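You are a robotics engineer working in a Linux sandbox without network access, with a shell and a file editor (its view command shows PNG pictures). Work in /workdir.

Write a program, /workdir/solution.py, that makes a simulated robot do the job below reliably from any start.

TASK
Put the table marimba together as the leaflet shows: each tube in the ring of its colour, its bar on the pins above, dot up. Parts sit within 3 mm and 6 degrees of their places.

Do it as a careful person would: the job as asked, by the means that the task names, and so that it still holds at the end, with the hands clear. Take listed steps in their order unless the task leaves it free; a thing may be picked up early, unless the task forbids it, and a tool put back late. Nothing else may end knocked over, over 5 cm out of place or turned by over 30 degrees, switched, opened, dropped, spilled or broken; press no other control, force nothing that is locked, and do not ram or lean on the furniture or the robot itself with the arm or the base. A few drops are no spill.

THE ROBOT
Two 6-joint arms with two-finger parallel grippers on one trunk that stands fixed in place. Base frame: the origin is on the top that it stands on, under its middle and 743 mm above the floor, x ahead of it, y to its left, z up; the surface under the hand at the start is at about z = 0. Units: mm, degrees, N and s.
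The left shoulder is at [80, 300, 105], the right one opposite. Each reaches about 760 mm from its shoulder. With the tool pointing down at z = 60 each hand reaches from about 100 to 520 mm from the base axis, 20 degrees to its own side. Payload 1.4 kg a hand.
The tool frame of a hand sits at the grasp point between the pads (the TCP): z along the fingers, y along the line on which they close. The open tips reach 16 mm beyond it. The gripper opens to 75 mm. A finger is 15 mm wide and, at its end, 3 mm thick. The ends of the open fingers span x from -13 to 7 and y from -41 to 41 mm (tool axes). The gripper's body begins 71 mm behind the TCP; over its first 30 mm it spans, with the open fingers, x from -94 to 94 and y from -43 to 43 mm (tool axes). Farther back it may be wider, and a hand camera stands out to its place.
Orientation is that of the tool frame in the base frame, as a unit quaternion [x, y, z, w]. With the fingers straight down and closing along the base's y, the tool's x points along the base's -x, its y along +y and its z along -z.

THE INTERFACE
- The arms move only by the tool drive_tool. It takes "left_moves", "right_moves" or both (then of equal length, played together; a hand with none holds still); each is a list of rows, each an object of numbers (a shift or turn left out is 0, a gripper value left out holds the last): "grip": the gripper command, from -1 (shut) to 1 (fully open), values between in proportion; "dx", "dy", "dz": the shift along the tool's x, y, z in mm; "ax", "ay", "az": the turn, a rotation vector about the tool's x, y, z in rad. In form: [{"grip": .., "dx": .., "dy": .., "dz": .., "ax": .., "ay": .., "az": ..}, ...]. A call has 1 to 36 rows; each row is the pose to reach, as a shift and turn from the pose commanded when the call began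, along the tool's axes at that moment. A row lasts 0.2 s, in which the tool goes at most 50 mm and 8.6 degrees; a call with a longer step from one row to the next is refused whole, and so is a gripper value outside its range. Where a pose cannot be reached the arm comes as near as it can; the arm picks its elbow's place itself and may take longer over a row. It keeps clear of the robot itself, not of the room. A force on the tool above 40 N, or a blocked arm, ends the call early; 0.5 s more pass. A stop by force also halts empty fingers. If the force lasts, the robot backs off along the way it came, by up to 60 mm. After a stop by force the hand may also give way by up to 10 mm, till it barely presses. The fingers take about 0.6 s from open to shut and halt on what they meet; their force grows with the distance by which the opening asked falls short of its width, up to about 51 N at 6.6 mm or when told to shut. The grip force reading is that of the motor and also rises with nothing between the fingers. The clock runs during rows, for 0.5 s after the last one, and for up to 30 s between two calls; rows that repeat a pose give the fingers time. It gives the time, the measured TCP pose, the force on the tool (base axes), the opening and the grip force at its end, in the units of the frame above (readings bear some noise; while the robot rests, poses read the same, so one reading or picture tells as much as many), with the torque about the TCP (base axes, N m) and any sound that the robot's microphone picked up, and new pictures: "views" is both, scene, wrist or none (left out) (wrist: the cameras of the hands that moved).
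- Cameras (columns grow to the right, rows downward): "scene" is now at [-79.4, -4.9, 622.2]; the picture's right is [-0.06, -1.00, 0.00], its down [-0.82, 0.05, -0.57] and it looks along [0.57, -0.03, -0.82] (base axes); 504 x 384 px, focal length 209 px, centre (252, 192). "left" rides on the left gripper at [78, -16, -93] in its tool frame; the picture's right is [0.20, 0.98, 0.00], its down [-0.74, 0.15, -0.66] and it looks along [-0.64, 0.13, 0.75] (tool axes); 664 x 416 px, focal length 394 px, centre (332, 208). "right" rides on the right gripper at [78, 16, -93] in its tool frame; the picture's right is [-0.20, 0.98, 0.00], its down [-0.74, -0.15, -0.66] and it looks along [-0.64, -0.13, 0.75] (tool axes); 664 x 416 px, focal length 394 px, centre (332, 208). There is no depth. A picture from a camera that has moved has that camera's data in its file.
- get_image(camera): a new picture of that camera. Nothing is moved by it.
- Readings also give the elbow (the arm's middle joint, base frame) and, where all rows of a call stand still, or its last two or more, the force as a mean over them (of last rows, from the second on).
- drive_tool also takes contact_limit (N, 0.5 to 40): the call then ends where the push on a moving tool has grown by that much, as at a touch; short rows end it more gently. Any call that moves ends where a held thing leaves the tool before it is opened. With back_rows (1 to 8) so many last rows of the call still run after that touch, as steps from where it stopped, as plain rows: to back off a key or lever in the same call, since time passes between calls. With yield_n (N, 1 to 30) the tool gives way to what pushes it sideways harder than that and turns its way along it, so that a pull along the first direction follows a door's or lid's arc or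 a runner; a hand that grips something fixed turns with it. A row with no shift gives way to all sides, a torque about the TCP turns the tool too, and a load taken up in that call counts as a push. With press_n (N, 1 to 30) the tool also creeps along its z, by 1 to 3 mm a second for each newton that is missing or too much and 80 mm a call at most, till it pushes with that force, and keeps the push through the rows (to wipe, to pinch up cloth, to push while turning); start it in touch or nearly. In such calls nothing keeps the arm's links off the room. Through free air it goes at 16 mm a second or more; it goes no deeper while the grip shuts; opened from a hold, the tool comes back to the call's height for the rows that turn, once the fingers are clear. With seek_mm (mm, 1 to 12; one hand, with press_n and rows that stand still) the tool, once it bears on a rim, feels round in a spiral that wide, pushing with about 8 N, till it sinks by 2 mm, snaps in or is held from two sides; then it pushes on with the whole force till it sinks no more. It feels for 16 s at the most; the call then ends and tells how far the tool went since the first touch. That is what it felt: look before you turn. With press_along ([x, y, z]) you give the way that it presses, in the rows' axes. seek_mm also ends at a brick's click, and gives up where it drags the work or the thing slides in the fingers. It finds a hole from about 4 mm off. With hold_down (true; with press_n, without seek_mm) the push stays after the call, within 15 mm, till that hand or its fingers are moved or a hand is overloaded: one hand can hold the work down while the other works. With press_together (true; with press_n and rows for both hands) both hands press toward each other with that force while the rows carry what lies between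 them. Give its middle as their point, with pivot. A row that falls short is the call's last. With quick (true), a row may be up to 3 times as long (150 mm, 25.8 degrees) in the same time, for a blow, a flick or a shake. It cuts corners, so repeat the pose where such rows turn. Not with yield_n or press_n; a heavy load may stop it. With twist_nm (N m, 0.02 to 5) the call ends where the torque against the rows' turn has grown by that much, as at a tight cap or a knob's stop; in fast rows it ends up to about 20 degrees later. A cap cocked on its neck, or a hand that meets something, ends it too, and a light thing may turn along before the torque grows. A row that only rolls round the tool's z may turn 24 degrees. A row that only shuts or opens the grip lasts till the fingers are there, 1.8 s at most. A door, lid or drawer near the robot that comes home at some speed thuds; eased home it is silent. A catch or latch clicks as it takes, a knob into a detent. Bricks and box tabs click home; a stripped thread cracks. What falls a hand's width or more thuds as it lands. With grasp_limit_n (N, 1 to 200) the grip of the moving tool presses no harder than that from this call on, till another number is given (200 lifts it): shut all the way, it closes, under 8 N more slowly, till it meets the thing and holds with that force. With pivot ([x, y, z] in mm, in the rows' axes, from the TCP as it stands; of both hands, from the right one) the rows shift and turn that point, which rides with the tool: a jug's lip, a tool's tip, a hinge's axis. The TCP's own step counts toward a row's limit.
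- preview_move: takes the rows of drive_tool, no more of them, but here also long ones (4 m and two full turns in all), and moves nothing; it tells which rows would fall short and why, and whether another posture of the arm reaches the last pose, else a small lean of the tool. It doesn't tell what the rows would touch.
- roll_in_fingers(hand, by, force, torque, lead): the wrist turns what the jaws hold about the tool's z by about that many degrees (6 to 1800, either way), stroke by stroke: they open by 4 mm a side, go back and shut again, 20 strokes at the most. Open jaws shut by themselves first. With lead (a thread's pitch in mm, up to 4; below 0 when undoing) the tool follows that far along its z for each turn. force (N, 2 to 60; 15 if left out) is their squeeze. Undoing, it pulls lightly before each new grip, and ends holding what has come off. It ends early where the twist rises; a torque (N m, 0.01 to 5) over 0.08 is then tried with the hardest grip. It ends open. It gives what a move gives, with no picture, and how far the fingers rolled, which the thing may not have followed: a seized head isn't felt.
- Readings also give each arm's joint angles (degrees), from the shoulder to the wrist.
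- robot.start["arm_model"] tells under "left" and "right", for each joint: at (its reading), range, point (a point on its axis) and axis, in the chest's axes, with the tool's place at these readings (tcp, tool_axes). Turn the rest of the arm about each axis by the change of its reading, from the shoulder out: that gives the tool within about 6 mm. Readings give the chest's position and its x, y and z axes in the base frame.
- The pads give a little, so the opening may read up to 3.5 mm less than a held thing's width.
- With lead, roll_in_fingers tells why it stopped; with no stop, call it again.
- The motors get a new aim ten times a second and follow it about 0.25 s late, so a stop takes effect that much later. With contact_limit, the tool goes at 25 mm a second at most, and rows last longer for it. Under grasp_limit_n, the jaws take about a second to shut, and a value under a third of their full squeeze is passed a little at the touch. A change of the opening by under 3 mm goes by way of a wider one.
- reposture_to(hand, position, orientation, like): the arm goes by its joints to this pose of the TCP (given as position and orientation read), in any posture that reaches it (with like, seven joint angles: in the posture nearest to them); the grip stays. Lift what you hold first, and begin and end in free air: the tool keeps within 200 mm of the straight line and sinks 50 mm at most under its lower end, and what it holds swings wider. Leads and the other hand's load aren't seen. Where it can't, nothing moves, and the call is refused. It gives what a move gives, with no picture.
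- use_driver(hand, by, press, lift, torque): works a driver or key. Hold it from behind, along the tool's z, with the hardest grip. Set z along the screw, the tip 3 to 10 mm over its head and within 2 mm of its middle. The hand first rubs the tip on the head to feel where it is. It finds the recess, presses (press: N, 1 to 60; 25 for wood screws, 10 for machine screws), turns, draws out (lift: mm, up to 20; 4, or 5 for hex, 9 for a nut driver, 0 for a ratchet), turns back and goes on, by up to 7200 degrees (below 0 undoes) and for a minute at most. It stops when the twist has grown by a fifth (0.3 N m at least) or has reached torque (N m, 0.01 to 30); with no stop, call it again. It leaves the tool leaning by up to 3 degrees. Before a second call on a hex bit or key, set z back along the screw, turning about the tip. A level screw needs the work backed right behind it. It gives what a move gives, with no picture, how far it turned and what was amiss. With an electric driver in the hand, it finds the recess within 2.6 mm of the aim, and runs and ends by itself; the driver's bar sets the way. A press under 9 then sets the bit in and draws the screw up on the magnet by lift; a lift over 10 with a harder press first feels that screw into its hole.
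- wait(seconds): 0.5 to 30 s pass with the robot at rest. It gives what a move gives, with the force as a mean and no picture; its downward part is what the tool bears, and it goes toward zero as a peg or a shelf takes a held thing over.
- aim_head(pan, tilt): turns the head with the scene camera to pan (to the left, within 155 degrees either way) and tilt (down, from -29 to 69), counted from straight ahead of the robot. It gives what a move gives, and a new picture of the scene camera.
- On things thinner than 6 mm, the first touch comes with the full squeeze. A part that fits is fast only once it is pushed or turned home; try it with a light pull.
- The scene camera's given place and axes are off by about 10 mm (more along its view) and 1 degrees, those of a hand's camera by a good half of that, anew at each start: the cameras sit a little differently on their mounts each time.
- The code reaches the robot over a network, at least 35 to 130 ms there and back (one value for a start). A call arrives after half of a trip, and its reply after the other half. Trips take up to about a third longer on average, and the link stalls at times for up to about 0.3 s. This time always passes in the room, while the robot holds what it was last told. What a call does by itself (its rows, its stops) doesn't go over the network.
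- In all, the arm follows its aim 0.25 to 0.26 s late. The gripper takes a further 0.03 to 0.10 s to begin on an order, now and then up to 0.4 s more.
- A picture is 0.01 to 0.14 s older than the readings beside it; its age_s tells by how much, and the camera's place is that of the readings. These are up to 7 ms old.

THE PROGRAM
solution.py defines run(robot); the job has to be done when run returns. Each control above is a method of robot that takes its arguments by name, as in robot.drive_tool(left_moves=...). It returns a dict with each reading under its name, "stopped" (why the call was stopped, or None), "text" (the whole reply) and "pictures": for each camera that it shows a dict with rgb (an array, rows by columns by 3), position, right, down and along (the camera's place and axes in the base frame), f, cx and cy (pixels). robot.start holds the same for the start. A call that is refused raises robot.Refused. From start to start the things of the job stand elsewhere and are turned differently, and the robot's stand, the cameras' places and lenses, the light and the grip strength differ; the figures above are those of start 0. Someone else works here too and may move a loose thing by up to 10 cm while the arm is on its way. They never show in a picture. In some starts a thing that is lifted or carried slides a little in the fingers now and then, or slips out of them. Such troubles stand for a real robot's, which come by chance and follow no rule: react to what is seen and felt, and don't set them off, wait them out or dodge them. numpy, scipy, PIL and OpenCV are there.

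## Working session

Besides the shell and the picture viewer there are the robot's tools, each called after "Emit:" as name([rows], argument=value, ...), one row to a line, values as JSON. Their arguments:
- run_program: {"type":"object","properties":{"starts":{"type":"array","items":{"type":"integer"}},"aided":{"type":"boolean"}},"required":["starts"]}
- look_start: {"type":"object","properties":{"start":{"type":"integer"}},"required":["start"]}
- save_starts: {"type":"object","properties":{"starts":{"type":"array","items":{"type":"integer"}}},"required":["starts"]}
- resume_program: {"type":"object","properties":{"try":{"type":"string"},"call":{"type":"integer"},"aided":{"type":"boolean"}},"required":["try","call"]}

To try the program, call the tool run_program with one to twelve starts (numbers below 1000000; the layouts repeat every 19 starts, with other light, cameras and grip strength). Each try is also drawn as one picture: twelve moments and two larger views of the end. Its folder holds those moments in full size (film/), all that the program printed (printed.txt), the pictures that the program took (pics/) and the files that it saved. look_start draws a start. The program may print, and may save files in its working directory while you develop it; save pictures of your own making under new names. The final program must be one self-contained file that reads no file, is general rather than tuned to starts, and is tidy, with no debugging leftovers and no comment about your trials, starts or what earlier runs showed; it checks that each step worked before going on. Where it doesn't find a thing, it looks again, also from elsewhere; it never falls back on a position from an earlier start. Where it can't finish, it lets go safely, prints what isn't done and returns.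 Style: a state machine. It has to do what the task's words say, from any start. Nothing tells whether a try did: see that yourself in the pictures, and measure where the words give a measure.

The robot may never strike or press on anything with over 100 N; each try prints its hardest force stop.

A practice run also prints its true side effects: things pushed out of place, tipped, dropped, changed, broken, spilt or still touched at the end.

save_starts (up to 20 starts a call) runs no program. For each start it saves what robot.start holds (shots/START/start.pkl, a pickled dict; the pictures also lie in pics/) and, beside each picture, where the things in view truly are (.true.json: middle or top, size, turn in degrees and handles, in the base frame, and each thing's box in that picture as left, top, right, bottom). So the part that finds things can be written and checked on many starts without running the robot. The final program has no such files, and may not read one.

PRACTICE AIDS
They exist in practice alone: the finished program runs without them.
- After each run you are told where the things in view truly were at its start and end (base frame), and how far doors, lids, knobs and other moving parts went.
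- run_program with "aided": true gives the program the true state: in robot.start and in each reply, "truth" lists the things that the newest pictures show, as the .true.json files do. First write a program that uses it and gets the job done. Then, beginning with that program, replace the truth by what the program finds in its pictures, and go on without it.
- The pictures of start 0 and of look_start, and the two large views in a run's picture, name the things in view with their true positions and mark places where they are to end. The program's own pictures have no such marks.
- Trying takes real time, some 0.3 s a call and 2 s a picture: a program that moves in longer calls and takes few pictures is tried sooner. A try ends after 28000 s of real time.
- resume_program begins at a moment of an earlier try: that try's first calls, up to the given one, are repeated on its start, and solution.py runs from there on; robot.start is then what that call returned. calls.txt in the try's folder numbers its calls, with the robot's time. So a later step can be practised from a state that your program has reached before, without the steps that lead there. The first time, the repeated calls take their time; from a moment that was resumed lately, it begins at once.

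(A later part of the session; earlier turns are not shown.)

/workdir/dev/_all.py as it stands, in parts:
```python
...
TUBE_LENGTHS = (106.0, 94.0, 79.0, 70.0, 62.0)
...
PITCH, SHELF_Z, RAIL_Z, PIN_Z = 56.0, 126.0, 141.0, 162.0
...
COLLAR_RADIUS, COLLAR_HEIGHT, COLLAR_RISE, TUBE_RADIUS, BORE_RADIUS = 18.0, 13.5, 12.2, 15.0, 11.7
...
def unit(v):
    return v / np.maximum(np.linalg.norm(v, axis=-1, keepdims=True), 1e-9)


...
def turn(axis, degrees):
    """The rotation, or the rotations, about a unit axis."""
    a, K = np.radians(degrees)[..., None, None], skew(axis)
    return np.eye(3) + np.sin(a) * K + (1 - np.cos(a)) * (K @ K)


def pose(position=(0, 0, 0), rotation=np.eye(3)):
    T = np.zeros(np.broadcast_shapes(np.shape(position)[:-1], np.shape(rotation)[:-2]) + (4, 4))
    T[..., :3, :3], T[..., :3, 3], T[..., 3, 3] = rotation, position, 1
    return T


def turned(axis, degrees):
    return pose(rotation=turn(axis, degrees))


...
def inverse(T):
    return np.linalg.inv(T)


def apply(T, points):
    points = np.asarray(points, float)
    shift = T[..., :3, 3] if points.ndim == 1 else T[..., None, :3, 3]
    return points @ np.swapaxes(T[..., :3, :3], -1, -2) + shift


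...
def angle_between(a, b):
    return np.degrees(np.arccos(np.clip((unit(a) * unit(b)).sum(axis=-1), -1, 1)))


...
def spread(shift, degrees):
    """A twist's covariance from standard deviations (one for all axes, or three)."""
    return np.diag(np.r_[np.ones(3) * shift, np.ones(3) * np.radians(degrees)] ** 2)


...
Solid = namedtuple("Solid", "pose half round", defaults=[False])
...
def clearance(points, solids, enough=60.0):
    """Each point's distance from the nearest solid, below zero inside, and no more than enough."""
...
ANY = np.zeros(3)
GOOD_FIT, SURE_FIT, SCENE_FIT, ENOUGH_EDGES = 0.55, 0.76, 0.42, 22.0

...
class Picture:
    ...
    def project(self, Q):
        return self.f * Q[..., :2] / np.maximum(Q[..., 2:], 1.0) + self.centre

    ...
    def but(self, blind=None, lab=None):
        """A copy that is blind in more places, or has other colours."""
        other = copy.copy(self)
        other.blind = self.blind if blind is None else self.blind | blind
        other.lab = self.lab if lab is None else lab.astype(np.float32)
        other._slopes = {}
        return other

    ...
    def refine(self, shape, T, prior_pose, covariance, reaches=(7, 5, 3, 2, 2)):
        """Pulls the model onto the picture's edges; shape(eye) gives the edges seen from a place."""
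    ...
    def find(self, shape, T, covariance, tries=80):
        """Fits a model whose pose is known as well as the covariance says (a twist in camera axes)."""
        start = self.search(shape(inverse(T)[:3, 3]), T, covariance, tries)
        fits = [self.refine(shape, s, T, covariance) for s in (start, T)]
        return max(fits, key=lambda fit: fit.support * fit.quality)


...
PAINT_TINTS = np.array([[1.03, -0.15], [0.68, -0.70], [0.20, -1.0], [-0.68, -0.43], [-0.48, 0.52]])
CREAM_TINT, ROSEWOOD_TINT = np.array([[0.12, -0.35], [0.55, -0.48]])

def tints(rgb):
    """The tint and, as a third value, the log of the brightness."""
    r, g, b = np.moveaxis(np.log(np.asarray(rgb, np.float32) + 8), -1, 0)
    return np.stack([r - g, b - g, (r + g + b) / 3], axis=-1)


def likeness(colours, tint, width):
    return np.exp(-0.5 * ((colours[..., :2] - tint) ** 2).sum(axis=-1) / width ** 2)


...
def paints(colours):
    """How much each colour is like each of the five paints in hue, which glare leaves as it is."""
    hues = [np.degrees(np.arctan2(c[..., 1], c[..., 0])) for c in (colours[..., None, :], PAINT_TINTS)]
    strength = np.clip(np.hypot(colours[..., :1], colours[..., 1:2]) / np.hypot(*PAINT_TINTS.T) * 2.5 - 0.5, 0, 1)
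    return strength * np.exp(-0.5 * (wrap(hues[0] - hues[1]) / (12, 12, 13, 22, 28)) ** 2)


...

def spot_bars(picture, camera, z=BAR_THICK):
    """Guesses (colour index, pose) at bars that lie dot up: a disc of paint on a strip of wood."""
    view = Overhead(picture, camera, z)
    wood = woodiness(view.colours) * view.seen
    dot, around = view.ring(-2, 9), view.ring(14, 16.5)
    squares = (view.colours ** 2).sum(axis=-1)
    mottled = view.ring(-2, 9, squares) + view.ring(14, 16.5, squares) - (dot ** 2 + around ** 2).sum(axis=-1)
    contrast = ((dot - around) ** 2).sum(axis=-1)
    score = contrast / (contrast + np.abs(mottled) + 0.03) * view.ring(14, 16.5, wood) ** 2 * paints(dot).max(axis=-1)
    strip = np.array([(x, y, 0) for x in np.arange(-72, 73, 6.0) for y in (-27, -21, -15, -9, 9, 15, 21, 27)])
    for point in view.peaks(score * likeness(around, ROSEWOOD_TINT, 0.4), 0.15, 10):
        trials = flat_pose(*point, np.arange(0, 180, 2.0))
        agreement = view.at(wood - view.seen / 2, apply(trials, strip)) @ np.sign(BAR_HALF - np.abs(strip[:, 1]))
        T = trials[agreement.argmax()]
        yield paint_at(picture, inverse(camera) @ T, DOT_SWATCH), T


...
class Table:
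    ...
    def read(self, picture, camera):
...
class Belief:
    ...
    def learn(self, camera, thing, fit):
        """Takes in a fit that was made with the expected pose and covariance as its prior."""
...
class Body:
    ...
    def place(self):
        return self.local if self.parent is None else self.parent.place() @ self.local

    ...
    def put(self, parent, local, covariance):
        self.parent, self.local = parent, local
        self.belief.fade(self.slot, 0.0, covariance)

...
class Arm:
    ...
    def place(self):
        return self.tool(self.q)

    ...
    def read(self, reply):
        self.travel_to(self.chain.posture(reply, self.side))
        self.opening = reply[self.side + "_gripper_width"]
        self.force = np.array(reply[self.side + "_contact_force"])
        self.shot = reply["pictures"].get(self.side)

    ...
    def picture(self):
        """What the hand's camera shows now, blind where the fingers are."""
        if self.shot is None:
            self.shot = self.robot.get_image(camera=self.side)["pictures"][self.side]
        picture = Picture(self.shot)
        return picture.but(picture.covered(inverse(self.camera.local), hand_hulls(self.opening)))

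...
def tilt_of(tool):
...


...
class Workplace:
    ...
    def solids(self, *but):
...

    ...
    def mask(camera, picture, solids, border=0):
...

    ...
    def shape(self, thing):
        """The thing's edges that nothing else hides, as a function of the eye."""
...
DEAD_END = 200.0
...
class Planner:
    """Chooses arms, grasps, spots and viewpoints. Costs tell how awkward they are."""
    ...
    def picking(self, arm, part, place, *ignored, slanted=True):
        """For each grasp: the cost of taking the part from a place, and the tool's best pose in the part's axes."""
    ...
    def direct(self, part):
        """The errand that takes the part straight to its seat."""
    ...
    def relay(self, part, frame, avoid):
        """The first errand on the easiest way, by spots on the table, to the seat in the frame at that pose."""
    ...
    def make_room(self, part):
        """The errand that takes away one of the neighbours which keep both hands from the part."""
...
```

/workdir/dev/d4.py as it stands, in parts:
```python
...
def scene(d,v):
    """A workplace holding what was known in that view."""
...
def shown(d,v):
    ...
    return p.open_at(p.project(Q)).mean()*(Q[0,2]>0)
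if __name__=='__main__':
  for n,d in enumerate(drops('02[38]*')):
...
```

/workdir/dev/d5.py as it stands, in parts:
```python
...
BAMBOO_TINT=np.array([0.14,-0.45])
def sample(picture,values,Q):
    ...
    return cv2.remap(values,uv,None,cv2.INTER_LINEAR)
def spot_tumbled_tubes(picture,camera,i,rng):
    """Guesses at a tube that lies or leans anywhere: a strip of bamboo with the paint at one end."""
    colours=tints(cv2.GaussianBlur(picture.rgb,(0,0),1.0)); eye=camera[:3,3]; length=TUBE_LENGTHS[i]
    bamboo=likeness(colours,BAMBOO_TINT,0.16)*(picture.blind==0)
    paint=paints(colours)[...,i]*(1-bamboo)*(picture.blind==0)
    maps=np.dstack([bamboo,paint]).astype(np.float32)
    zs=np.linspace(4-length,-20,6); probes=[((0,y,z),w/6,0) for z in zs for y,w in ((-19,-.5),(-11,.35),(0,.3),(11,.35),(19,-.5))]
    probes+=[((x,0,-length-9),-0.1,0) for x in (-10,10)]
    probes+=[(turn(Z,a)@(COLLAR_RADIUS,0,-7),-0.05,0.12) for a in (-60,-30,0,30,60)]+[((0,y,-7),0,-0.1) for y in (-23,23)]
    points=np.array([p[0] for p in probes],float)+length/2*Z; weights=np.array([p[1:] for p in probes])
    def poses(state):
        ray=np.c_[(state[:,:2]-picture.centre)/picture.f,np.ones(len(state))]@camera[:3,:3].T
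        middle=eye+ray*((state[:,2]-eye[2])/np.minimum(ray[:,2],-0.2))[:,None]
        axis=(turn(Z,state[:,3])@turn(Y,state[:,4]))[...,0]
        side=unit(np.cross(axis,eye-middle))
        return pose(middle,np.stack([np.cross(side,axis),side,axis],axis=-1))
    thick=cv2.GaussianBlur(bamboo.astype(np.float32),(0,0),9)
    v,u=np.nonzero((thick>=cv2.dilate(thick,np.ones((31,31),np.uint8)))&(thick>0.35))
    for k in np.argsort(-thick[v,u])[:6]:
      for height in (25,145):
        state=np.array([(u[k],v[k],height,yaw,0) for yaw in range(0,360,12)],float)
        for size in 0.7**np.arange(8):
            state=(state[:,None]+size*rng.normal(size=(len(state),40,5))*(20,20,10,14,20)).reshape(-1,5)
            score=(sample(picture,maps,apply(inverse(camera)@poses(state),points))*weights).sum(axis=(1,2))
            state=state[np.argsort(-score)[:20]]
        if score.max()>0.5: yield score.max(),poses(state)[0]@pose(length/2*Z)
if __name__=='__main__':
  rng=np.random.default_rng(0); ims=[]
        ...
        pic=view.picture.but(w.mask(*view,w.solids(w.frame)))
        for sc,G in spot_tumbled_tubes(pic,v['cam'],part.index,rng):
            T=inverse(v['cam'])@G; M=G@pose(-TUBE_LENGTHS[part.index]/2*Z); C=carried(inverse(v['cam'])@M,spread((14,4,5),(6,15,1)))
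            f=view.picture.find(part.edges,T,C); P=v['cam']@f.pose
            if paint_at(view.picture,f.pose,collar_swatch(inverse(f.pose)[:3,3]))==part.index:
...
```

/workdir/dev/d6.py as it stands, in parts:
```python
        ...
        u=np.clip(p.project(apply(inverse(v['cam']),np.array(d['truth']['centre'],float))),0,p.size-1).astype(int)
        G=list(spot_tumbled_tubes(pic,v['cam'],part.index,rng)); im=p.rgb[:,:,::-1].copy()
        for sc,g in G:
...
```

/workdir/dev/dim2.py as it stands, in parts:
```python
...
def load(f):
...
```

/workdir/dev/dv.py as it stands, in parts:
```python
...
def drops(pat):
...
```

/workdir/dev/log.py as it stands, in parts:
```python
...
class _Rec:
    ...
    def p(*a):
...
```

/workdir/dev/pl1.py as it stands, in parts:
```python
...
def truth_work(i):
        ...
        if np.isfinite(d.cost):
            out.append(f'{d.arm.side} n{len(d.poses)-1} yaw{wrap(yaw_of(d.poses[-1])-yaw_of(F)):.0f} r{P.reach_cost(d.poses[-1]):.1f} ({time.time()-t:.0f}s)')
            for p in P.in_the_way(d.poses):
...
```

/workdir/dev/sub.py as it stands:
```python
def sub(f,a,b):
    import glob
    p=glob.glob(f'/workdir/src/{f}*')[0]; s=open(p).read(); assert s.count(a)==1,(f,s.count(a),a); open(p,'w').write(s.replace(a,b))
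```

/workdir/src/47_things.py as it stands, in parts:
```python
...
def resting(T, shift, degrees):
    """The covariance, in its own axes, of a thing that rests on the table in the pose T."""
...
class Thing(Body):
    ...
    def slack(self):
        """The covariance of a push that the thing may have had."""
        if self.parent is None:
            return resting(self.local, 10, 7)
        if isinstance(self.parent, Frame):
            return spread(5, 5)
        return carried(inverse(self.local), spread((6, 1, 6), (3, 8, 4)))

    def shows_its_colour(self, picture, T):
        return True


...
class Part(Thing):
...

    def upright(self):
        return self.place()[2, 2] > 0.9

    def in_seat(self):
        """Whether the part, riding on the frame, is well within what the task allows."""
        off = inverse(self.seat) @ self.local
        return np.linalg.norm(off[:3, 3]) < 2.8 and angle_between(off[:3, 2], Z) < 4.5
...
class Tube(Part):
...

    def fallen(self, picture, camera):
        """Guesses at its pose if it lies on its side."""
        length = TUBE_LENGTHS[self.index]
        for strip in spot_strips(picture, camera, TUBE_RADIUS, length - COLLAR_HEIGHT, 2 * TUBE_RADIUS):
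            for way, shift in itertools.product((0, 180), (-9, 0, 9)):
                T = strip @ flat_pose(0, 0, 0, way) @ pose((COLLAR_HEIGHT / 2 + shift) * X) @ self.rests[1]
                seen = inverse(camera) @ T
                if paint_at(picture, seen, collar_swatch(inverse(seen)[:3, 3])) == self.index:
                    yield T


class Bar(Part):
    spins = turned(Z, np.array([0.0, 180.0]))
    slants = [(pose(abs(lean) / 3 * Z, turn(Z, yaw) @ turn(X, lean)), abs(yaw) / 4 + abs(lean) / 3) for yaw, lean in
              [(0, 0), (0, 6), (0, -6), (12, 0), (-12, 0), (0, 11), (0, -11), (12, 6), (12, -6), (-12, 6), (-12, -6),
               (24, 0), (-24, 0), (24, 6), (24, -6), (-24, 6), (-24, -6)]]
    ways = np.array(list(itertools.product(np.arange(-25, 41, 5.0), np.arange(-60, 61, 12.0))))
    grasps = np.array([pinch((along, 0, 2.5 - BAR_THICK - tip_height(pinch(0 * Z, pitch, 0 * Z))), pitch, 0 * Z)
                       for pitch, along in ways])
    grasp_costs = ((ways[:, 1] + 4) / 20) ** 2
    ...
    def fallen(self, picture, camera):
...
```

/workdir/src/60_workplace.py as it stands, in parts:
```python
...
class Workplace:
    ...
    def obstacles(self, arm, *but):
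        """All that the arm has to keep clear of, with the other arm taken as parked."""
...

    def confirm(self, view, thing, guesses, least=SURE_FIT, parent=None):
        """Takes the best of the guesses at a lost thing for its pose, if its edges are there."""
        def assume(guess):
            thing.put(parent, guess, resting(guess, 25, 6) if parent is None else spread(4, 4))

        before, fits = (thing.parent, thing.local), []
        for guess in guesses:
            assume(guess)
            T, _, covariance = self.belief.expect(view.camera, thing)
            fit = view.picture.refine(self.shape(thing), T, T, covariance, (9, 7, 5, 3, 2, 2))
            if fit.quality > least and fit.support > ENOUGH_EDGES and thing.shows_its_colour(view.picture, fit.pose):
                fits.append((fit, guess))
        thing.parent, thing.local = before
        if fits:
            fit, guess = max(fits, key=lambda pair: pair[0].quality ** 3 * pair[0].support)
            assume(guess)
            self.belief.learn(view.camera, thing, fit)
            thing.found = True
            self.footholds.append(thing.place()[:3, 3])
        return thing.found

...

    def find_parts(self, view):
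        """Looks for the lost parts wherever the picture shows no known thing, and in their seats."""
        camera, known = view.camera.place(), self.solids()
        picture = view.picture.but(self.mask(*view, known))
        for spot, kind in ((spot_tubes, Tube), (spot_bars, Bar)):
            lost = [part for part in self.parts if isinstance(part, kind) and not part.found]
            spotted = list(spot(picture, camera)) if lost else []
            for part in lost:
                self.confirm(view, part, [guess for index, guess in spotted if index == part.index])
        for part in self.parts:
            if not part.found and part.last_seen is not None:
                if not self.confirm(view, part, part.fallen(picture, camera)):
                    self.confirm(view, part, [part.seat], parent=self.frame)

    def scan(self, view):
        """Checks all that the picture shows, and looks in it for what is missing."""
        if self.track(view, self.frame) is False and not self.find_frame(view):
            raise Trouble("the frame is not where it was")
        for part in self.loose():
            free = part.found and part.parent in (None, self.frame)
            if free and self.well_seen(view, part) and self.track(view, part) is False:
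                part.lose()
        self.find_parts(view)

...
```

View /workdir/view/a.png

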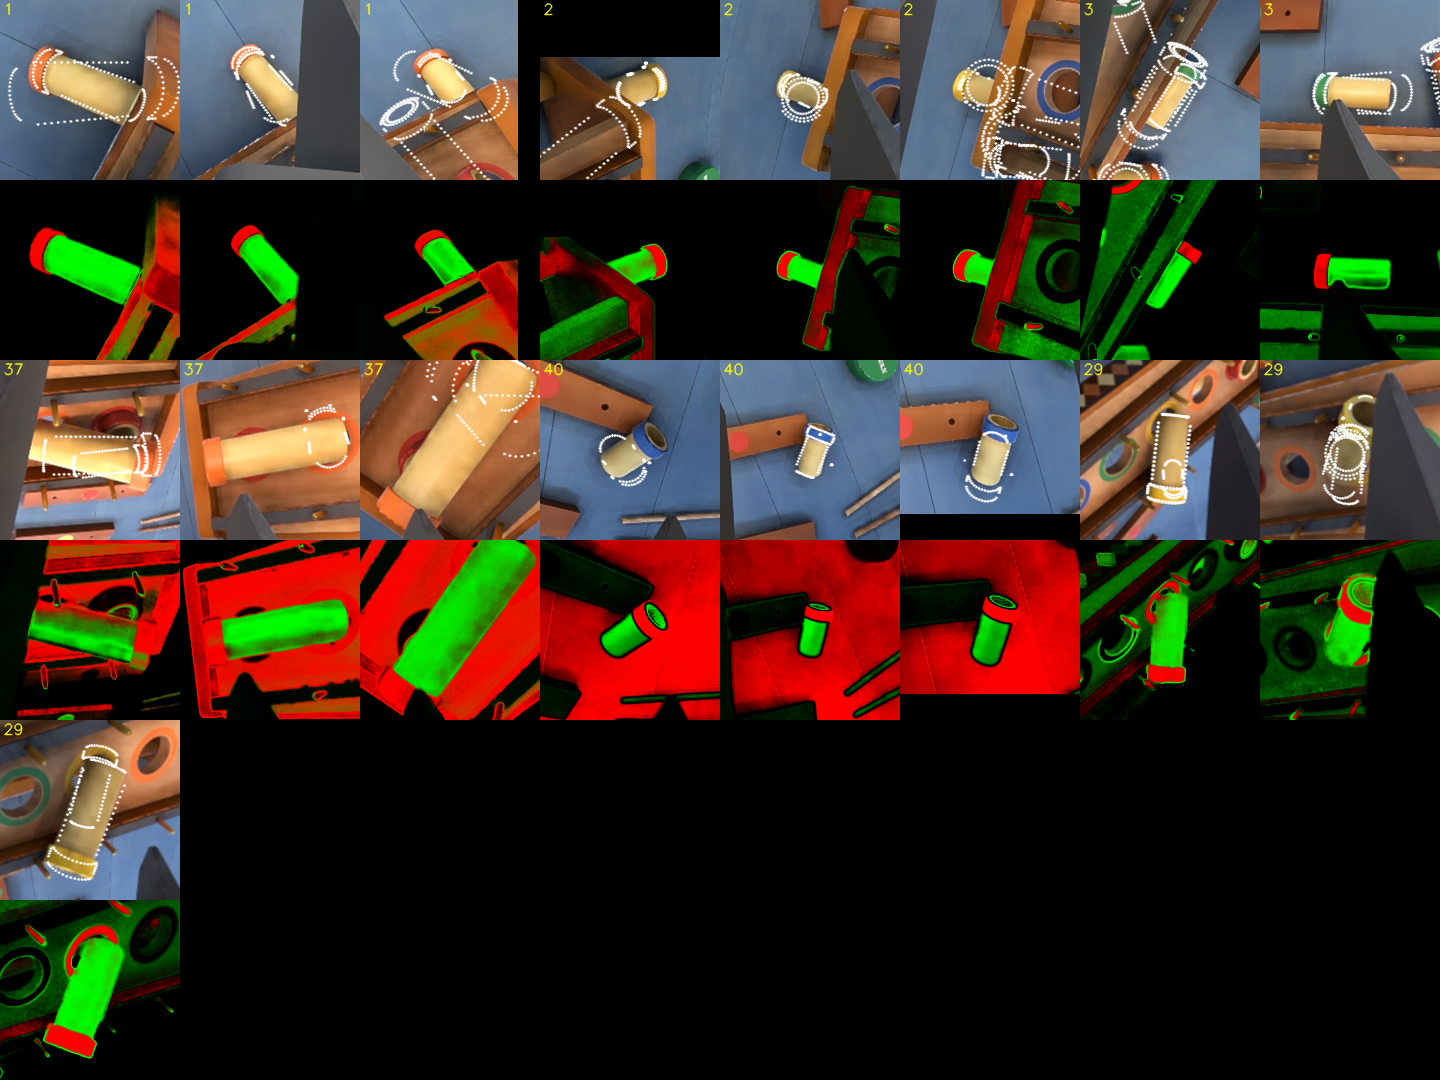

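```bash
cd /workdir/dev; python - <<'E'
s=open('d5.py').read()
a=s.index('def spot_tumbled_tubes'); b=s.index("if __name__")
s=s[:a]+'''def spot_fallen_tubes(picture,camera,i,height,rng):
    """Guesses at a tube that lies or leans at about that height: a strip of bamboo with the paint at one end."""
    colours=tints(cv2.GaussianBlur(picture.rgb,(0,0),1.0)); eye=camera[:3,3]; length=TUBE_LENGTHS[i]
    bamboo=likeness(colours,BAMBOO_TINT,0.16)
    maps=((np.dstack([bamboo,paints(colours)[...,i]*(1-bamboo)])-0.4)*(picture.blind==0)[...,None]).astype(np.float32)
    zs=np.linspace(4-length,-20,6); probes=[((0,y,z),w/6,0) for z in zs for y,w in ((-19,-.5),(-11,.35),(0,.3),(11,.35),(19,-.5))]
    probes+=[((x,0,-length-9),-0.1,0) for x in (-10,10)]
    probes+=[(turn(Z,a)@(COLLAR_RADIUS,0,-7),-0.06,0.1) for a in (-60,-30,0,30,60)]+[((0,y,-7),0,-0.1) for y in (-23,23)]
    points=np.array([p[0] for p in probes],float)+length/2*Z; weights=np.array([p[1:] for p in probes])
    def poses(state):
        ray=np.c_[(state[:,:2]-picture.centre)/picture.f,np.ones(len(state))]@camera[:3,:3].T
        middle=eye+ray*((state[:,2]-eye[2])/np.minimum(ray[:,2],-0.2))[:,None]
        axis=(turn(Z,state[:,3])@turn(Y,state[:,4]))[...,0]
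        side=unit(np.cross(axis,eye-middle))
        return pose(middle,np.stack([np.cross(side,axis),side,axis],axis=-1))
    thick=cv2.GaussianBlur(maps[...,0],(0,0),9)
    v,u=np.nonzero((thick>=cv2.dilate(thick,np.ones((41,41),np.uint8)))&(thick>0.1))
    for k in np.argsort(-thick[v,u])[:5]:
        states=np.array([(u[k],v[k],height,yaw,slope) for yaw in range(0,360,45) for slope in (-25,0,25)],float)
        for size in 0.72**np.arange(9):
            trials=states[:,None]+size*rng.normal(size=(len(states),50,5))*(20,20,7,20,3); trials[:,0]=states
            scores=(sample(picture,maps,apply(inverse(camera)@poses(trials.reshape(-1,5)),points))*weights).sum(axis=(1,2)).reshape(len(states),-1)
            states=trials[np.arange(len(states)),scores.argmax(axis=1)]
        scores=scores.max(axis=1)
        for j in np.argsort(-scores)[:8]:
            if scores[j]>0.55: yield scores[j],poses(states)[j]@pose(length/2*Z)
def spot_tumbled_tubes(picture,camera,i,rng,w,view):
    yield from spot_fallen_tubes(picture,camera,i,146,rng)
    yield from spot_fallen_tubes(picture.but(w.mask(*view,w.solids())),camera,i,21,rng)
'''+s[b:]
s=s.replace("part.index,rng):\n            T=","part.index,rng,w,view):\n            part.local=G; T=").replace("f=view.picture.find(part.edges,T,C)","f=view.picture.refine(w.shape(part),T,T,C,(9,7,5,3,2,2))")
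open('d5.py','w').write(s)
s=open('d6.py').read().replace("part.index,rng))","part.index,rng,w,view))"); open('d6.py','w').write(s)
E
python d5.py
```

```text
0 red tu z 140.0 t 90 | v0.6 q0.59 s27 e10 t86 c0.74 | v0.5 q0.92 s38 e4 t88 c0.74 | v0.0 - 0.2s
1 orange z 32.0 t 109 | v1.0 q0.86 s39 e4 t113 c1.31 | v0.9 q0.77 s25 e16 t101 c1.14 | v1.0 q0.74 s22 e12 t70 c0.86 1.7s
2 yellow z 17.0 t 87 | v1.0 q0.87 s21 e11 t86 c0.68 | v1.0 q0.80 s20 e9 t92 c1.01 | v1.0 q0.96 s17 e14 t90 c0.72 1.3s
3 green  z 17.0 t 87 | v0.5 q1.00 s23 e4 t89 c0.86 | v1.0 q0.57 s19 e9 t91 c0.89 | v0.8 q1.00 s30 e5 t88 c1.25 2.9s
4 blue t z 17.0 t 86 | v0.0 - | v1.0 q0.92 s27 e10 t81 c1.36 | v1.0 q0.99 s40 e2 t86 c1.44 2.0s
6 red tu z -723.0 t 88 | v0.8 - | v0.0 - | v0.0 - 0.2s
7 green  z 17.0 t 87 | v1.0 q0.94 s46 e8 t88 c1.34 | v1.0 q0.96 s38 e8 t83 c1.44 | v1.0 q0.98 s39 e8 t84 c1.45 2.0s
9 red tu z 149.0 t 79 | v0.0 - | v1.0 q0.98 s50 e10 t76 c0.75 | v0.8 q0.98 s113 e11 t79 c0.85 1.1s
10 orange z 141.0 t 88 | v0.6 q0.83 s28 e20 t89 c0.75 | v0.9 q0.99 s71 e11 t87 c1.27 | v1.0 q0.98 s60 e12 t89 c1.15 1.6s
11 yellow z 17.0 t 87 | v1.0 q0.99 s32 e12 t86 c1.22 | v1.0 q0.99 s48 e11 t85 c1.10 | v1.0 q0.98 s37 e11 t84 c1.22 1.6s
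12 green  z 17.0 t 87 | v1.0 q0.96 s27 e11 t87 c1.40 | v1.0 q0.98 s37 e8 t85 c1.41 | v1.0 q0.97 s41 e10 t82 c1.52 1.8s
13 blue t z 143.0 t 54 | v1.0 q0.90 s29 e8 t55 c1.02 | v1.0 q0.93 s80 e9 t55 c1.22 | v1.0 q0.92 s38 e9 t55 c1.11 3.7s
19 red tu z 17.0 t 88 | v0.0 - | v1.0 q0.98 s52 e3 t87 c1.42 | v1.0 q0.98 s37 e4 t89 c1.31 1.7s
20 orange z 17.0 t 88 | v1.0 q0.98 s47 e4 t87 c1.18 | v1.0 q0.99 s51 e3 t89 c1.34 | v1.0 q0.87 s69 e1 t88 c1.39 2.1s
21 yellow z 17.0 t 87 | v1.0 q0.99 s42 e3 t86 c1.34 | v1.0 q1.00 s34 e2 t89 c1.33 | v1.0 q0.99 s40 e4 t87 c1.22 2.9s
22 green  z 148.0 t 73 | v0.9 q0.90 s20 e34 t63 c1.01 | v1.0 q0.95 s71 e3 t74 c1.14 | v1.0 q0.98 s41 e3 t71 c1.27 1.2s
28 orange z 17.0 t 88 | v1.0 q0.98 s46 e7 t88 c1.14 | v0.6 q0.20 s15 e117 t80 c0.60 | v1.0 q0.88 s63 e5 t88 c1.16 1.9s
29 yellow z 145.0 t 65 | v1.0 q0.98 s31 e6 t65 c0.96 | v0.8 q0.99 s40 e6 t66 c0.69 | v1.0 q0.95 s51 e6 t65 c0.96 1.1s
30 green  z 35.0 t 0 | v1.0 q0.42 s16 e56 t118 c0.83 | v1.0 - | v1.0 - 0.5s
31 blue t z 17.0 t 86 | v1.0 q1.00 s28 e7 t90 c1.17 | v1.0 q0.97 s65 e7 t87 c1.21 | v0.6 q0.98 s17 e10 t87 c0.78 1.3s
37 orange z 150.0 t 64 | v1.0 q0.86 s31 e35 t60 c0.63 | v1.0 q0.24 s16 e24 t64 c0.71 | v1.0 q0.64 s44 e16 t104 c0.63 2.0s
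38 yellow z 17.0 t 87 | v1.0 q1.00 s50 e5 t87 c1.44 | v1.0 q0.99 s44 e6 t85 c1.30 | v1.0 q0.99 s35 e8 t82 c1.40 2.0s
39 green  z 140.0 t 90 | v0.0 - | v0.9 q1.00 s39 e3 t91 c0.91 | v1.0 q1.00 s48 e3 t89 c0.89 0.9s
40 blue t z 25.0 t 65 | v1.0 q0.38 s12 e33 t84 c0.94 | v1.0 q0.85 s34 e5 t66 c1.07 | v1.0 q0.46 s15 e19 t93 c1.00 1.6s
```

```bash
cd /workdir/dev; cat ../src/37_table.py | sed -n 1,45p; sed -n 126,180p ../src/10_geometry.py
```

```text
class Table:
    """What the scene camera shows of the table top, as maps on a grid."""

    STEP = 10.0
    GRID = np.stack(np.meshgrid(np.arange(-300, 1050, STEP), np.arange(-1000, 1000, STEP), 0, indexing="ij"), -1)[:, :, 0]

    def __init__(self):
        self.seen, self.bare, self.pale, self.wooden = np.zeros((4,) + self.GRID.shape[:2], bool)

    def read(self, picture, camera):
        colours = cv2.GaussianBlur(tints(picture.rgb), (0, 0), 0.6)
        Q = apply(inverse(camera), self.GRID)
        uv = picture.project(Q).astype(np.float32)
        seen = picture.open_at(uv) & (Q[..., 2] > 100)
        colours = cv2.remap(colours, uv, None, cv2.INTER_LINEAR)[seen]
        blue, bright = colours[:, 1] - colours[:, 0], colours[:, 2]
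        usual = np.median(np.r_[blue[blue > 0.12], 0.35])
        self.seen |= seen
        self.bare[seen] = (blue > 0.3 * usual) & (colours[:, 1] > 0.02) & (bright > 3.9)
        self.pale[seen] = (blue < 0.3 * usual) & (blue > -0.45) & (bright > 4.4)
        self.wooden[seen] = blue < -0.25

    def at(self, values, points):
        index = np.round((points[..., :2] - self.GRID[0, 0, :2]) / self.STEP).astype(int)
        index = np.clip(index, 0, np.array(values.shape) - 1)
        return values[index[..., 0], index[..., 1]]

    def room(self, blocked):
        """Each cell's distance from the nearest blocked patch; single cells don't count."""
        patches = cv2.morphologyEx(blocked.astype(np.uint8), cv2.MORPH_OPEN, np.ones((2, 2), np.uint8))
        return cv2.distanceTransform(1 - patches, cv2.DIST_L2, 5) * self.STEP

    def within(self, points):
        """The cells inside the convex hull of the points."""
        index = np.round((points[:, 1::-1] - self.GRID[0, 0, 1::-1]) / self.STEP).astype(np.int32)
        return cv2.fillConvexPoly(np.zeros(self.seen.shape, np.uint8), cv2.convexHull(index), 1) > 0

    def top(self, footholds):
        """The cells that count as table top: all between the footholds, and the bare patches that reach in there."""
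        inner = self.within(footholds)
        _, patches = cv2.connectedComponents((self.room(~self.bare) > 25).astype(np.uint8))
        own = np.isin(patches, patches[inner & (patches > 0)])
        foreign = self.room(self.room(self.bare | ~self.seen) > 45) < 75

# A box with its half sizes, or an upright cylinder within that box.
Solid = namedtuple("Solid", "pose half round", defaults=[False])


def box(low, high):
    low, high = np.array(low, float), np.array(high, float)
    return Solid(pose((low + high) / 2), (high - low) / 2)


def cylinder(x, y, low, high, radius):
    return Solid(pose((x, y, (low + high) / 2)), np.array([radius, radius, (high - low) / 2]), True)


def corners(solid):
    return apply(solid.pose, np.array(list(itertools.product((-1, 1), repeat=3))) * solid.half)


def moved(T, solids):
    return [solid._replace(pose=T @ solid.pose) for solid in solids]


def hidden(eye, points, solids, grown=-0.6):
    """Which of the points lie behind one of the solids."""
    result = np.zeros(len(points), bool)
    for solid in solids:
        T = inverse(solid.pose)
        start, half = apply(T, eye), np.maximum(solid.half + grown, 0.1)
        ray = apply(T, points) - start
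        ray[np.abs(ray) < 1e-9] = 1e-9
        t0, t1 = (-half - start) / ray, (half - start) / ray
        near, far = np.minimum(t0, t1).max(axis=1), np.maximum(t0, t1).min(axis=1)
        if solid.round:
            speed = (ray[:, :2] ** 2).sum(axis=1)
            middle = -(ray[:, :2] @ start[:2]) / speed
            within = np.sqrt(np.maximum(middle ** 2 - (start[:2] @ start[:2] - half[0] ** 2) / speed, 0))
            near, far = np.maximum(near, middle - within), np.minimum(far, middle + within)
        result |= (near < far) & (near < 1) & (far > 0)
    return result


def clearance(points, solids, enough=60.0):
    """Each point's distance from the nearest solid, below zero inside, and no more than enough."""
    flat = points.reshape(-1, 3)
    result = np.full(len(flat), enough)
    for solid in solids if len(flat) else ():
        d = (flat - solid.pose[:3, 3]) @ solid.pose[:3, :3]
        beyond = np.abs(d) - solid.half
        close = np.flatnonzero((beyond[:, 0] < enough) & (beyond[:, 1] < enough) & (beyond[:, 2] < enough))
        beyond = beyond[close]
        if solid.round:
            beyond = np.c_[np.hypot(d[close, 0], d[close, 1]) - solid.half[0], beyond[:, 2]]
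        distance = np.linalg.norm(np.maximum(beyond, 0), axis=1) + np.minimum(beyond.max(axis=1), 0)
        result[close] = np.minimum(result[close], distance)
    return result.reshape(points.shape[:-1])
```

```bash
cd /workdir/dev; cat > ed.py <<'E'
from sub import sub
sub('35','CREAM_TINT, ROSEWOOD_TINT = np.array([[0.12, -0.35], [0.55, -0.48]])','CREAM_TINT, BAMBOO_TINT, ROSEWOOD_TINT = np.array([[0.12, -0.35], [0.14, -0.45], [0.55, -0.48]])')
sub('35','''def spot_bars(''','''def tube_probes(length):
    """Points in and around a tube that is seen from its x side, with weights for bamboo and for paint there."""
    across = ((-19, -0.5), (-11, 0.35), (0, 0.3), (11, 0.35), (19, -0.5))
    probes = [(0, y, z, weight / 6, 0) for z in np.linspace(4 - length, -20, 6) for y, weight in across]
    probes += [(x, 0, -length - 9, -0.1, 0) for x in (-10, 10)] + [(0, y, -7, 0, -0.1) for y in (-23, 23)]
    probes += [(*point, -0.06, 0.1) for point in turn(Z, np.arange(-60, 61, 30.0)) @ (COLLAR_RADIUS, 0, -7)]
    return np.split(np.array(probes), [3], axis=1)


def spot_fallen_tubes(picture, camera, i, z):
    """Guesses at a tube that lies or leans at about that height: a strip of bamboo with its paint at one end.

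    From each patch of bamboo, random steps of shrinking size improve the pixel, height, heading and slope.
    """
    def poses(states):
        rays = np.c_[(states[:, :2] - picture.centre) / picture.f, np.ones(len(states))] @ camera[:3, :3].T
        middles = camera[:3, 3] + rays * (states[:, 2:3] - camera[2, 3]) / np.minimum(rays[:, 2:], -0.2)
        axes = (turn(Z, states[:, 3]) @ turn(Y, states[:, 4]))[..., 0]
        sides = unit(np.cross(rays, axes))
        return pose(middles + axes * TUBE_LENGTHS[i] / 2, np.stack([np.cross(sides, axes), sides, axes], axis=-1))

    colours, rng = tints(cv2.GaussianBlur(picture.rgb, (0, 0), 1.0)), np.random.default_rng(0)
    bamboo = likeness(colours, BAMBOO_TINT, 0.16)
    maps = np.dstack([bamboo, paints(colours)[..., i] * (1 - bamboo)]) - 0.4
    maps = (maps * (picture.blind == 0)[..., None]).astype(np.float32)
    points, weights = tube_probes(TUBE_LENGTHS[i])
    patches = cv2.GaussianBlur(maps[..., 0], (0, 0), 9)
    v, u = np.nonzero((patches >= cv2.dilate(patches, np.ones((41, 41), np.uint8))) & (patches > 0.1))
    for k in np.argsort(-patches[v, u])[:7]:
        states = np.array([(u[k], v[k], z, yaw, slope) for yaw in range(0, 360, 45) for slope in (-25, 0, 25)], float)
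        for size in 0.72 ** np.arange(9):
            trials = states[:, None] + size * rng.normal(size=(len(states), 50, 5)) * (20, 20, 7, 20, 3)
            trials[:, 0] = states
            uv = picture.project(apply(inverse(camera) @ poses(trials.reshape(-1, 5)), points)).astype(np.float32)
            scores = (cv2.remap(maps, uv, None, cv2.INTER_LINEAR) * weights).sum(axis=(1, 2)).reshape(len(states), -1)
            states, scores = trials[np.arange(len(states)), scores.argmax(axis=1)], scores.max(axis=1)
        yield from poses(states[(scores > 0.55) & (scores >= np.sort(scores)[-8])])


def spot_bars(''')
sub('47','''        if self.parent is None:
            return resting(self.local, 10, 7)
''','''        if self.parent is None:
            return resting(self.local, 10, 7) + (0 if self.upright() else spread(6, 6))
''')
sub('47','''    def shows_its_colour(self, picture, T):
        return True
''','''    def upright(self):
        return True

    def shows_its_colour(self, picture, T):
        return True
''')
sub('47','''        return self.place()[2, 2] > 0.9
''','''        """Whether the part rests on the table the right way up."""
        return self.place()[2, 2] > 0.995 and abs(self.place()[2, 3] - self.rests[0, 2, 3]) < 3
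''')
s=open('/workdir/src/47_things.py').read()
a=s.index('    def fallen(self, picture, camera):\n        """Guesses'); b=s.index('class Bar(Part)')
s=s[:a]+'''    def fallen(self, picture, camera, level):
        """Guesses at the part's pose if it has fallen on something of that height."""
        return spot_fallen_tubes(picture, camera, self.index, level + 21)


'''+s[b:]
s=s.replace('''    def fallen(self, picture, camera):
        return []
''','''    def fallen(self, picture, camera, level):
        for index, T in spot_bars(picture, camera, level + 25):
            if index == self.index:
                yield from (T @ turned(X, roll) @ turned(Y, slope) for roll in (-40, 0, 40) for slope in (-18, 0, 18))
''')
open('/workdir/src/47_things.py','w').write(s)
sub('60','''    def confirm(self, view, thing, guesses, least=SURE_FIT, parent=None):
        """Takes the best of the guesses at a lost thing for its pose, if its edges are there."""
        def assume(guess):
            thing.put(parent, guess, resting(guess, 25, 6) if parent is None else spread(4, 4))
''','''    def confirm(self, view, thing, guesses, least=SURE_FIT, parent=None, doubt=None):
        """Takes the best of the guesses at a lost thing for its pose, if its edges are there.

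        Unless the doubt says otherwise, the thing rests on the table as guessed.
        """
        def assume(guess):
            thing.put(parent, guess, resting(guess, 25, 6) if doubt is None else doubt)
''')
s=open('/workdir/src/60_workplace.py').read()
a=s.index('    def find_parts('); b=s.index('    def scan(')
s=s[:a]+'''    def find_parts(self, view):
        """Looks for the lost parts. One that was seen before may also be in its seat, or have fallen anywhere."""
        camera, table = view.camera.place(), view.picture.but(self.mask(*view, self.solids()))
        for spot, kind in ((spot_tubes, Tube), (spot_bars, Bar)):
            lost = [part for part in self.parts if isinstance(part, kind) and not part.found]
            spotted = list(spot(table, camera)) if lost else []
            for part in lost:
                guesses = [guess for index, guess in spotted if index == part.index]
                if part.last_seen is None:
                    self.confirm(view, part, guesses)
                elif not self.confirm(view, part, [part.seat], parent=self.frame, doubt=spread(4, 4)):
                    guesses += part.fallen(table if kind is Tube else view.picture, camera, 0)
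                    guesses += [guess for guess in part.fallen(view.picture, camera, SHELF_Z)
                                if clearance(guess[:3, 3], self.frame.obstacles()) < 55]
                    self.confirm(view, part, guesses, LOOSE_FIT, doubt=spread(10, 12))

'''+s[b:]
open('/workdir/src/60_workplace.py','w').write(s)
sub('20','GOOD_FIT, SURE_FIT, SCENE_FIT, ENOUGH_EDGES = 0.55, 0.76, 0.42, 22.0','SCENE_FIT, GOOD_FIT, SURE_FIT, LOOSE_FIT, ENOUGH_EDGES = 0.42, 0.55, 0.76, 0.84, 22.0')
E
python ed.py; cat > d7.py <<'E'
from d4 import *
res={}
for n,d in enumerate(drops('02[38]*')):
    out=[]; t=time.time()
    for k,v in enumerate(d['views']):
        w,view,part=scene(d,v); st={}; learn=w.belief.learn
        def l2(c,th,f): st[th]=f; learn(c,th,f)
        w.belief.learn=l2; w.find_parts(view)
        if part.found:
            P=part.place(); f=st[part]; e=np.linalg.norm(middle(part,P)-d['truth']['centre']); out.append('q%.2f s%3.0f e%3.0f t%3.0f'%(f.quality,f.support,e,angle_between(P[:3,2],Z)))
            if e<15 and f.support>res.get(n,(0,))[0]: res[n]=(f.support,P,k)
        else: out.append(f'  v{shown(d,v):.1f}'.ljust(20))
    print(f"{n:2d} {d['name']:11s} z{d['truth']['centre'][2]:4.0f} t{d['truth']['tilt']:3d}",'|',' | '.join(out),f'{(time.time()-t)/3:.1f}s')
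pickle.dump(res,open('/tmp/found.pkl','wb'))
E
python d7.py
```

```text
 0 red tube    z 140 t 90 |   v0.6               |   v0.5               |   v0.0               1.1s
 1 orange tube z  32 t109 | q0.87 s 42 e  6 t111 | q0.94 s 26 e  1 t102 | q0.84 s 23 e  7 t 64 2.1s
 2 yellow tube z  17 t 87 |   v1.0               |   v1.0               |   v1.0               2.2s
 3 green tube  z  17 t 87 | q1.00 s 23 e  5 t 87 |   v1.0               | q1.00 s 30 e  4 t 84 3.4s
 4 blue tube   z  17 t 86 |   v0.0               | q0.89 s 26 e  1 t 86 | q0.97 s 39 e  2 t 83 1.1s
 5 red bar     z 163 t  9 |   v0.0               | q0.90 s101 e  4 t  9 | q0.97 s 43 e 31 t 10 1.7s
 6 red tube    z-723 t 88 |   v0.8               |   v0.0               |   v0.0               0.5s
 7 green tube  z  17 t 87 | q0.93 s 47 e  8 t 88 | q0.92 s 36 e  9 t 86 | q0.98 s 38 e  7 t 85 1.4s
 8 red bar     z   8 t  0 | q1.00 s 75 e  5 t  9 | q1.00 s 71 e  5 t  1 | q1.00 s 55 e  7 t  2 1.5s
 9 red tube    z 149 t 79 |   v0.0               | q1.00 s 50 e  9 t 78 | q0.97 s116 e 11 t 79 0.8s
10 orange tube z 141 t 88 |   v0.6               | q0.90 s 94 e 10 t 88 | q0.97 s 64 e 13 t 89 1.6s
11 yellow tube z  17 t 87 | q1.00 s 36 e 12 t 89 | q0.99 s 48 e 11 t 86 | q1.00 s 44 e  8 t 87 2.2s
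12 green tube  z  17 t 87 | q0.96 s 27 e 11 t 87 | q0.96 s 37 e  8 t 80 | q0.96 s 42 e 10 t 81 2.0s
13 blue tube   z 143 t 54 | q0.89 s 27 e  9 t 56 | q0.90 s 81 e  9 t 55 | q0.96 s 37 e  8 t 55 3.1s
14 red bar     z 149 t  0 |   v0.8               | q0.89 s105 e  8 t  0 | q0.99 s 59 e  8 t  4 2.8s
15 orange bar  z 166 t 10 |   v0.1               |   v1.0               | q0.91 s 47 e 14 t 11 12.3s
16 yellow bar  z   8 t  0 | q0.99 s 77 e  4 t  0 | q1.00 s 73 e  4 t  1 | q1.00 s 60 e  9 t  3 2.1s
17 green bar   z   8 t  0 | q1.00 s 70 e  6 t  1 | q0.96 s 72 e 10 t 37 | q1.00 s 92 e  7 t  2 2.9s
18 blue bar    z  26 t 16 | q1.00 s 67 e 11 t 15 | q1.00 s 62 e  9 t 15 | q1.00 s 73 e 10 t 17 3.4s
19 red tube    z  17 t 88 |   v0.0               | q0.98 s 54 e  4 t 85 | q0.98 s 37 e  4 t 90 1.5s
20 orange tube z  17 t 88 | q0.98 s 47 e  3 t 88 | q0.99 s 52 e  4 t 88 | q0.87 s 69 e  1 t 88 1.5s
21 yellow tube z  17 t 87 | q0.99 s 42 e  4 t 85 | q1.00 s 35 e  3 t 88 | q0.99 s 42 e  5 t 86 2.2s
22 green tube  z 148 t 73 |   v0.9               | q0.96 s 79 e  3 t 74 | q0.98 s 42 e  4 t 71 2.1s
23 red bar     z   8 t180 |   v1.0               |   v0.6               |   v0.8               1.4s
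24 orange bar  z   8 t  0 | q1.00 s 77 e  5 t  3 | q1.00 s 95 e  5 t  2 | q1.00 s 50 e  7 t  0 10.8s
25 yellow bar  z  17 t 41 |   v0.0               | q0.97 s 77 e  3 t 42 | q0.99 s 75 e  3 t 41 2.6s
26 green bar   z   8 t  0 | q0.86 s 57 e 11 t  7 | q1.00 s109 e  2 t  2 | q1.00 s 98 e  3 t  1 1.6s
27 blue bar    z 156 t 27 |   v1.0               | q0.95 s 54 e  3 t 25 |   v1.0               2.2s
28 orange tube z  17 t 88 | q0.97 s 45 e  6 t 93 | q1.00 s 30 e  5 t 88 | q0.88 s 63 e  5 t 88 1.5s
29 yellow tube z 145 t 65 | q0.95 s 36 e  6 t 65 | q0.92 s 36 e  4 t 66 | q0.96 s 52 e  6 t 65 1.9s
30 green tube  z  35 t  0 | q0.99 s 64 e  4 t  0 | q0.98 s 51 e  5 t  0 |   v1.0               0.9s
31 blue tube   z  17 t 86 | q1.00 s 28 e  7 t 89 | q0.98 s 66 e 10 t 86 |   v0.6               1.1s
32 red bar     z  19 t 56 |   v0.0               | q1.00 s 75 e  7 t 56 | q1.00 s 85 e  7 t 56 1.1s
33 orange bar  z   8 t  0 | q0.97 s 82 e  7 t  5 | q1.00 s 86 e  8 t  5 | q1.00 s 80 e  8 t  1 6.0s
34 yellow bar  z   8 t  0 | q1.00 s 62 e  7 t  1 | q1.00 s 62 e  6 t  0 | q0.98 s 82 e  7 t  3 1.7s
35 green bar   z  18 t 90 |   v0.8               |   v1.0               |   v1.0               1.2s
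36 blue bar    z  16 t  7 | q0.99 s 87 e  6 t  9 | q1.00 s 79 e  9 t  6 | q0.99 s 82 e  9 t  7 2.3s
37 orange tube z 150 t 64 |   v1.0               | q1.00 s 61 e  3 t 63 | q0.97 s 70 e  1 t 63 1.3s
38 yellow tube z  17 t 87 | q1.00 s 50 e  5 t 87 | q0.99 s 44 e  7 t 84 | q0.99 s 35 e  8 t 81 1.6s
39 green tube  z 140 t 90 |   v0.0               | q0.99 s 46 e  3 t 92 | q0.99 s 48 e  3 t 89 1.3s
40 blue tube   z  25 t 65 | q0.93 s 45 e  5 t 67 | q0.84 s 34 e  5 t 66 |   v1.0               1.2s
41 red bar     z   8 t  0 | q1.00 s 75 e  3 t  1 | q1.00 s104 e  3 t  1 | q1.00 s 68 e  4 t  3 1.9s
```

```bash
cd /workdir/dev; cat > ed.py <<'E'
from sub import sub
sub('55','''    index = np.flatnonzero((tilt_of(tools[0]) < 67) & (np.abs(tools[0, ..., 2, 1]) < 0.25))
''','''    askew = np.abs(tools[0, ..., 2, 1])
    index = np.flatnonzero((tilt_of(tools[0]) < 67) & (askew < askew.min(initial=1) + 0.25))
''')
E
python ed.py; cat > d8.py <<'E'
from d4 import *
import pl1
res=pickle.load(open('/tmp/found.pkl','rb')); D=list(drops('02[38]*'))
def setup(n):
    d=D[n]; _,P,k=res[n]; v=d['views'][k]; w=pl1.truth_work(int(d['run'][9:])); w.fences=[Solid(*s) for s in d['fences']]
    part=next(t for t in w.parts if t.name==d['name']); i=w.parts.index(part); w.frame.local=v['known']['frame']
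    for p in w.parts[:i]: p.put(w.frame,p.seat,spread(1,1)); p.found=True; w.frame.seated.append(p)
    for p in w.parts[i+1:]: p.local=v['known'][p.name]; p.found=True
    part.local=P; part.found=True
    return w,Planner(w),part
if __name__=='__main__':
  for n in map(int,sys.argv[1:]):
    if n not in res: continue
    w,P,part=setup(n); t=time.time(); e=P.direct(part); s=f'direct {e.cost:.0f}'; loc=apply(inverse(w.frame.place()),middle(part,part.place()))
    s+=' pick %.0f'%min(P.picking(a,part,part.place())[0].min() for a in w.arms)
    if e.cost>18:
        e2=P.relay(part,w.frame.place(),[]); s+=f' relay {e2.cost:.0f}'
        if min(e.cost,e2.cost)>DEAD_END: e3=P.make_room(part); s+=f' room {e3.cost:.0f}'
    print(n,part.name,'t',D[n]['truth']['tilt'],'at',loc.round(),s,f'{time.time()-t:.0f}s',flush=True)
E
seq 0 41 | OMP_NUM_THREADS=1 xargs -P 2 -n 21 python d8.py 2>&1 | sort -n
```

```text
1 orange tube t 109 at [ -97. -106.   27.] direct inf pick inf relay inf room inf 1s
3 green tube t 87 at [  -4. -114.   20.] direct inf pick inf relay inf room inf 1s
4 blue tube t 86 at [  39. -271.   17.] direct 15 pick 0 1s
5 red bar t 9 at [-111.    1.  163.] direct 6 pick 1 1s
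7 green tube t 87 at [ 36. 411.  20.] direct 19 pick 0 relay 13 12s
8 red bar t 0 at [238. -75.   8.] direct 7 pick 3 2s
9 red tube t 79 at [-121.   28.  152.] direct inf pick 3 relay 27 17s
10 orange tube t 88 at [-92. -22. 143.] direct inf pick inf relay inf room inf 1s
11 yellow tube t 87 at [ 25. 107.  20.] direct inf pick inf relay inf room inf 1s
12 green tube t 87 at [114. 309.  20.] direct inf pick 1 relay 18 13s
13 blue tube t 54 at [102.  11. 146.] direct inf pick inf relay inf room inf 2s
14 red bar t 0 at [ 24. -11. 149.] direct 7 pick 2 3s
15 orange bar t 10 at [  7.  69. 157.] direct 7 pick 1 1s
16 yellow bar t 0 at [ 226. -351.    5.] direct 3 pick 0 1s
17 green bar t 0 at [  77. -207.   12.] direct 4 pick 0 2s
18 blue bar t 16 at [138. 271.  22.] direct 6 pick 0 2s
19 red tube t 88 at [ 83. 187.  18.] direct inf pick 2 relay 36 41s
20 orange tube t 88 at [  51. -283.   18.] direct inf pick inf relay inf room 8 4s
21 yellow tube t 87 at [ 76. 112.  19.] direct inf pick 1 relay 18 10s
22 green tube t 73 at [ 78.  -0. 150.] direct inf pick inf relay inf room inf 1s
24 orange bar t 0 at [-17. 230.  10.] direct 4 pick 0 3s
25 yellow bar t 41 at [-111. -131.   19.] direct inf pick inf relay inf room inf 11s
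26 green bar t 0 at [ 150. -278.    7.] direct 6 pick 0 0s
27 blue bar t 27 at [ 90.  32. 153.] direct 15 pick 6 1s
28 orange tube t 88 at [-164.  115.   17.] direct inf pick inf relay inf room inf 1s
29 yellow tube t 65 at [ 17.  17. 148.] direct inf pick 3 relay 12 14s
30 green tube t 0 at [-179. -115.   37.] direct 8 pick 2 1s
31 blue tube t 86 at [142. 131.  21.] direct inf pick inf relay inf room inf 2s
32 red bar t 56 at [-283.  233.   20.] direct inf pick inf relay inf room inf 9s
33 orange bar t 0 at [ -44. -147.    9.] direct 6 pick 0 4s
34 yellow bar t 0 at [-44. 366.   4.] direct 7 pick 2 3s
36 blue bar t 7 at [  36. -165.   19.] direct 4 pick 0 4s
37 orange tube t 64 at [-85.  -1. 151.] direct inf pick 2 relay 21 23s
38 yellow tube t 87 at [-131. -275.   19.] direct inf pick 1 relay 24 28s
39 green tube t 90 at [ 79.  -1. 143.] direct inf pick inf relay inf room inf 2s
40 blue tube t 65 at [-240.  335.   23.] direct inf pick 3 relay 19 23s
41 red bar t 0 at [-208.  107.    9.] direct 11 pick 2 3s
```

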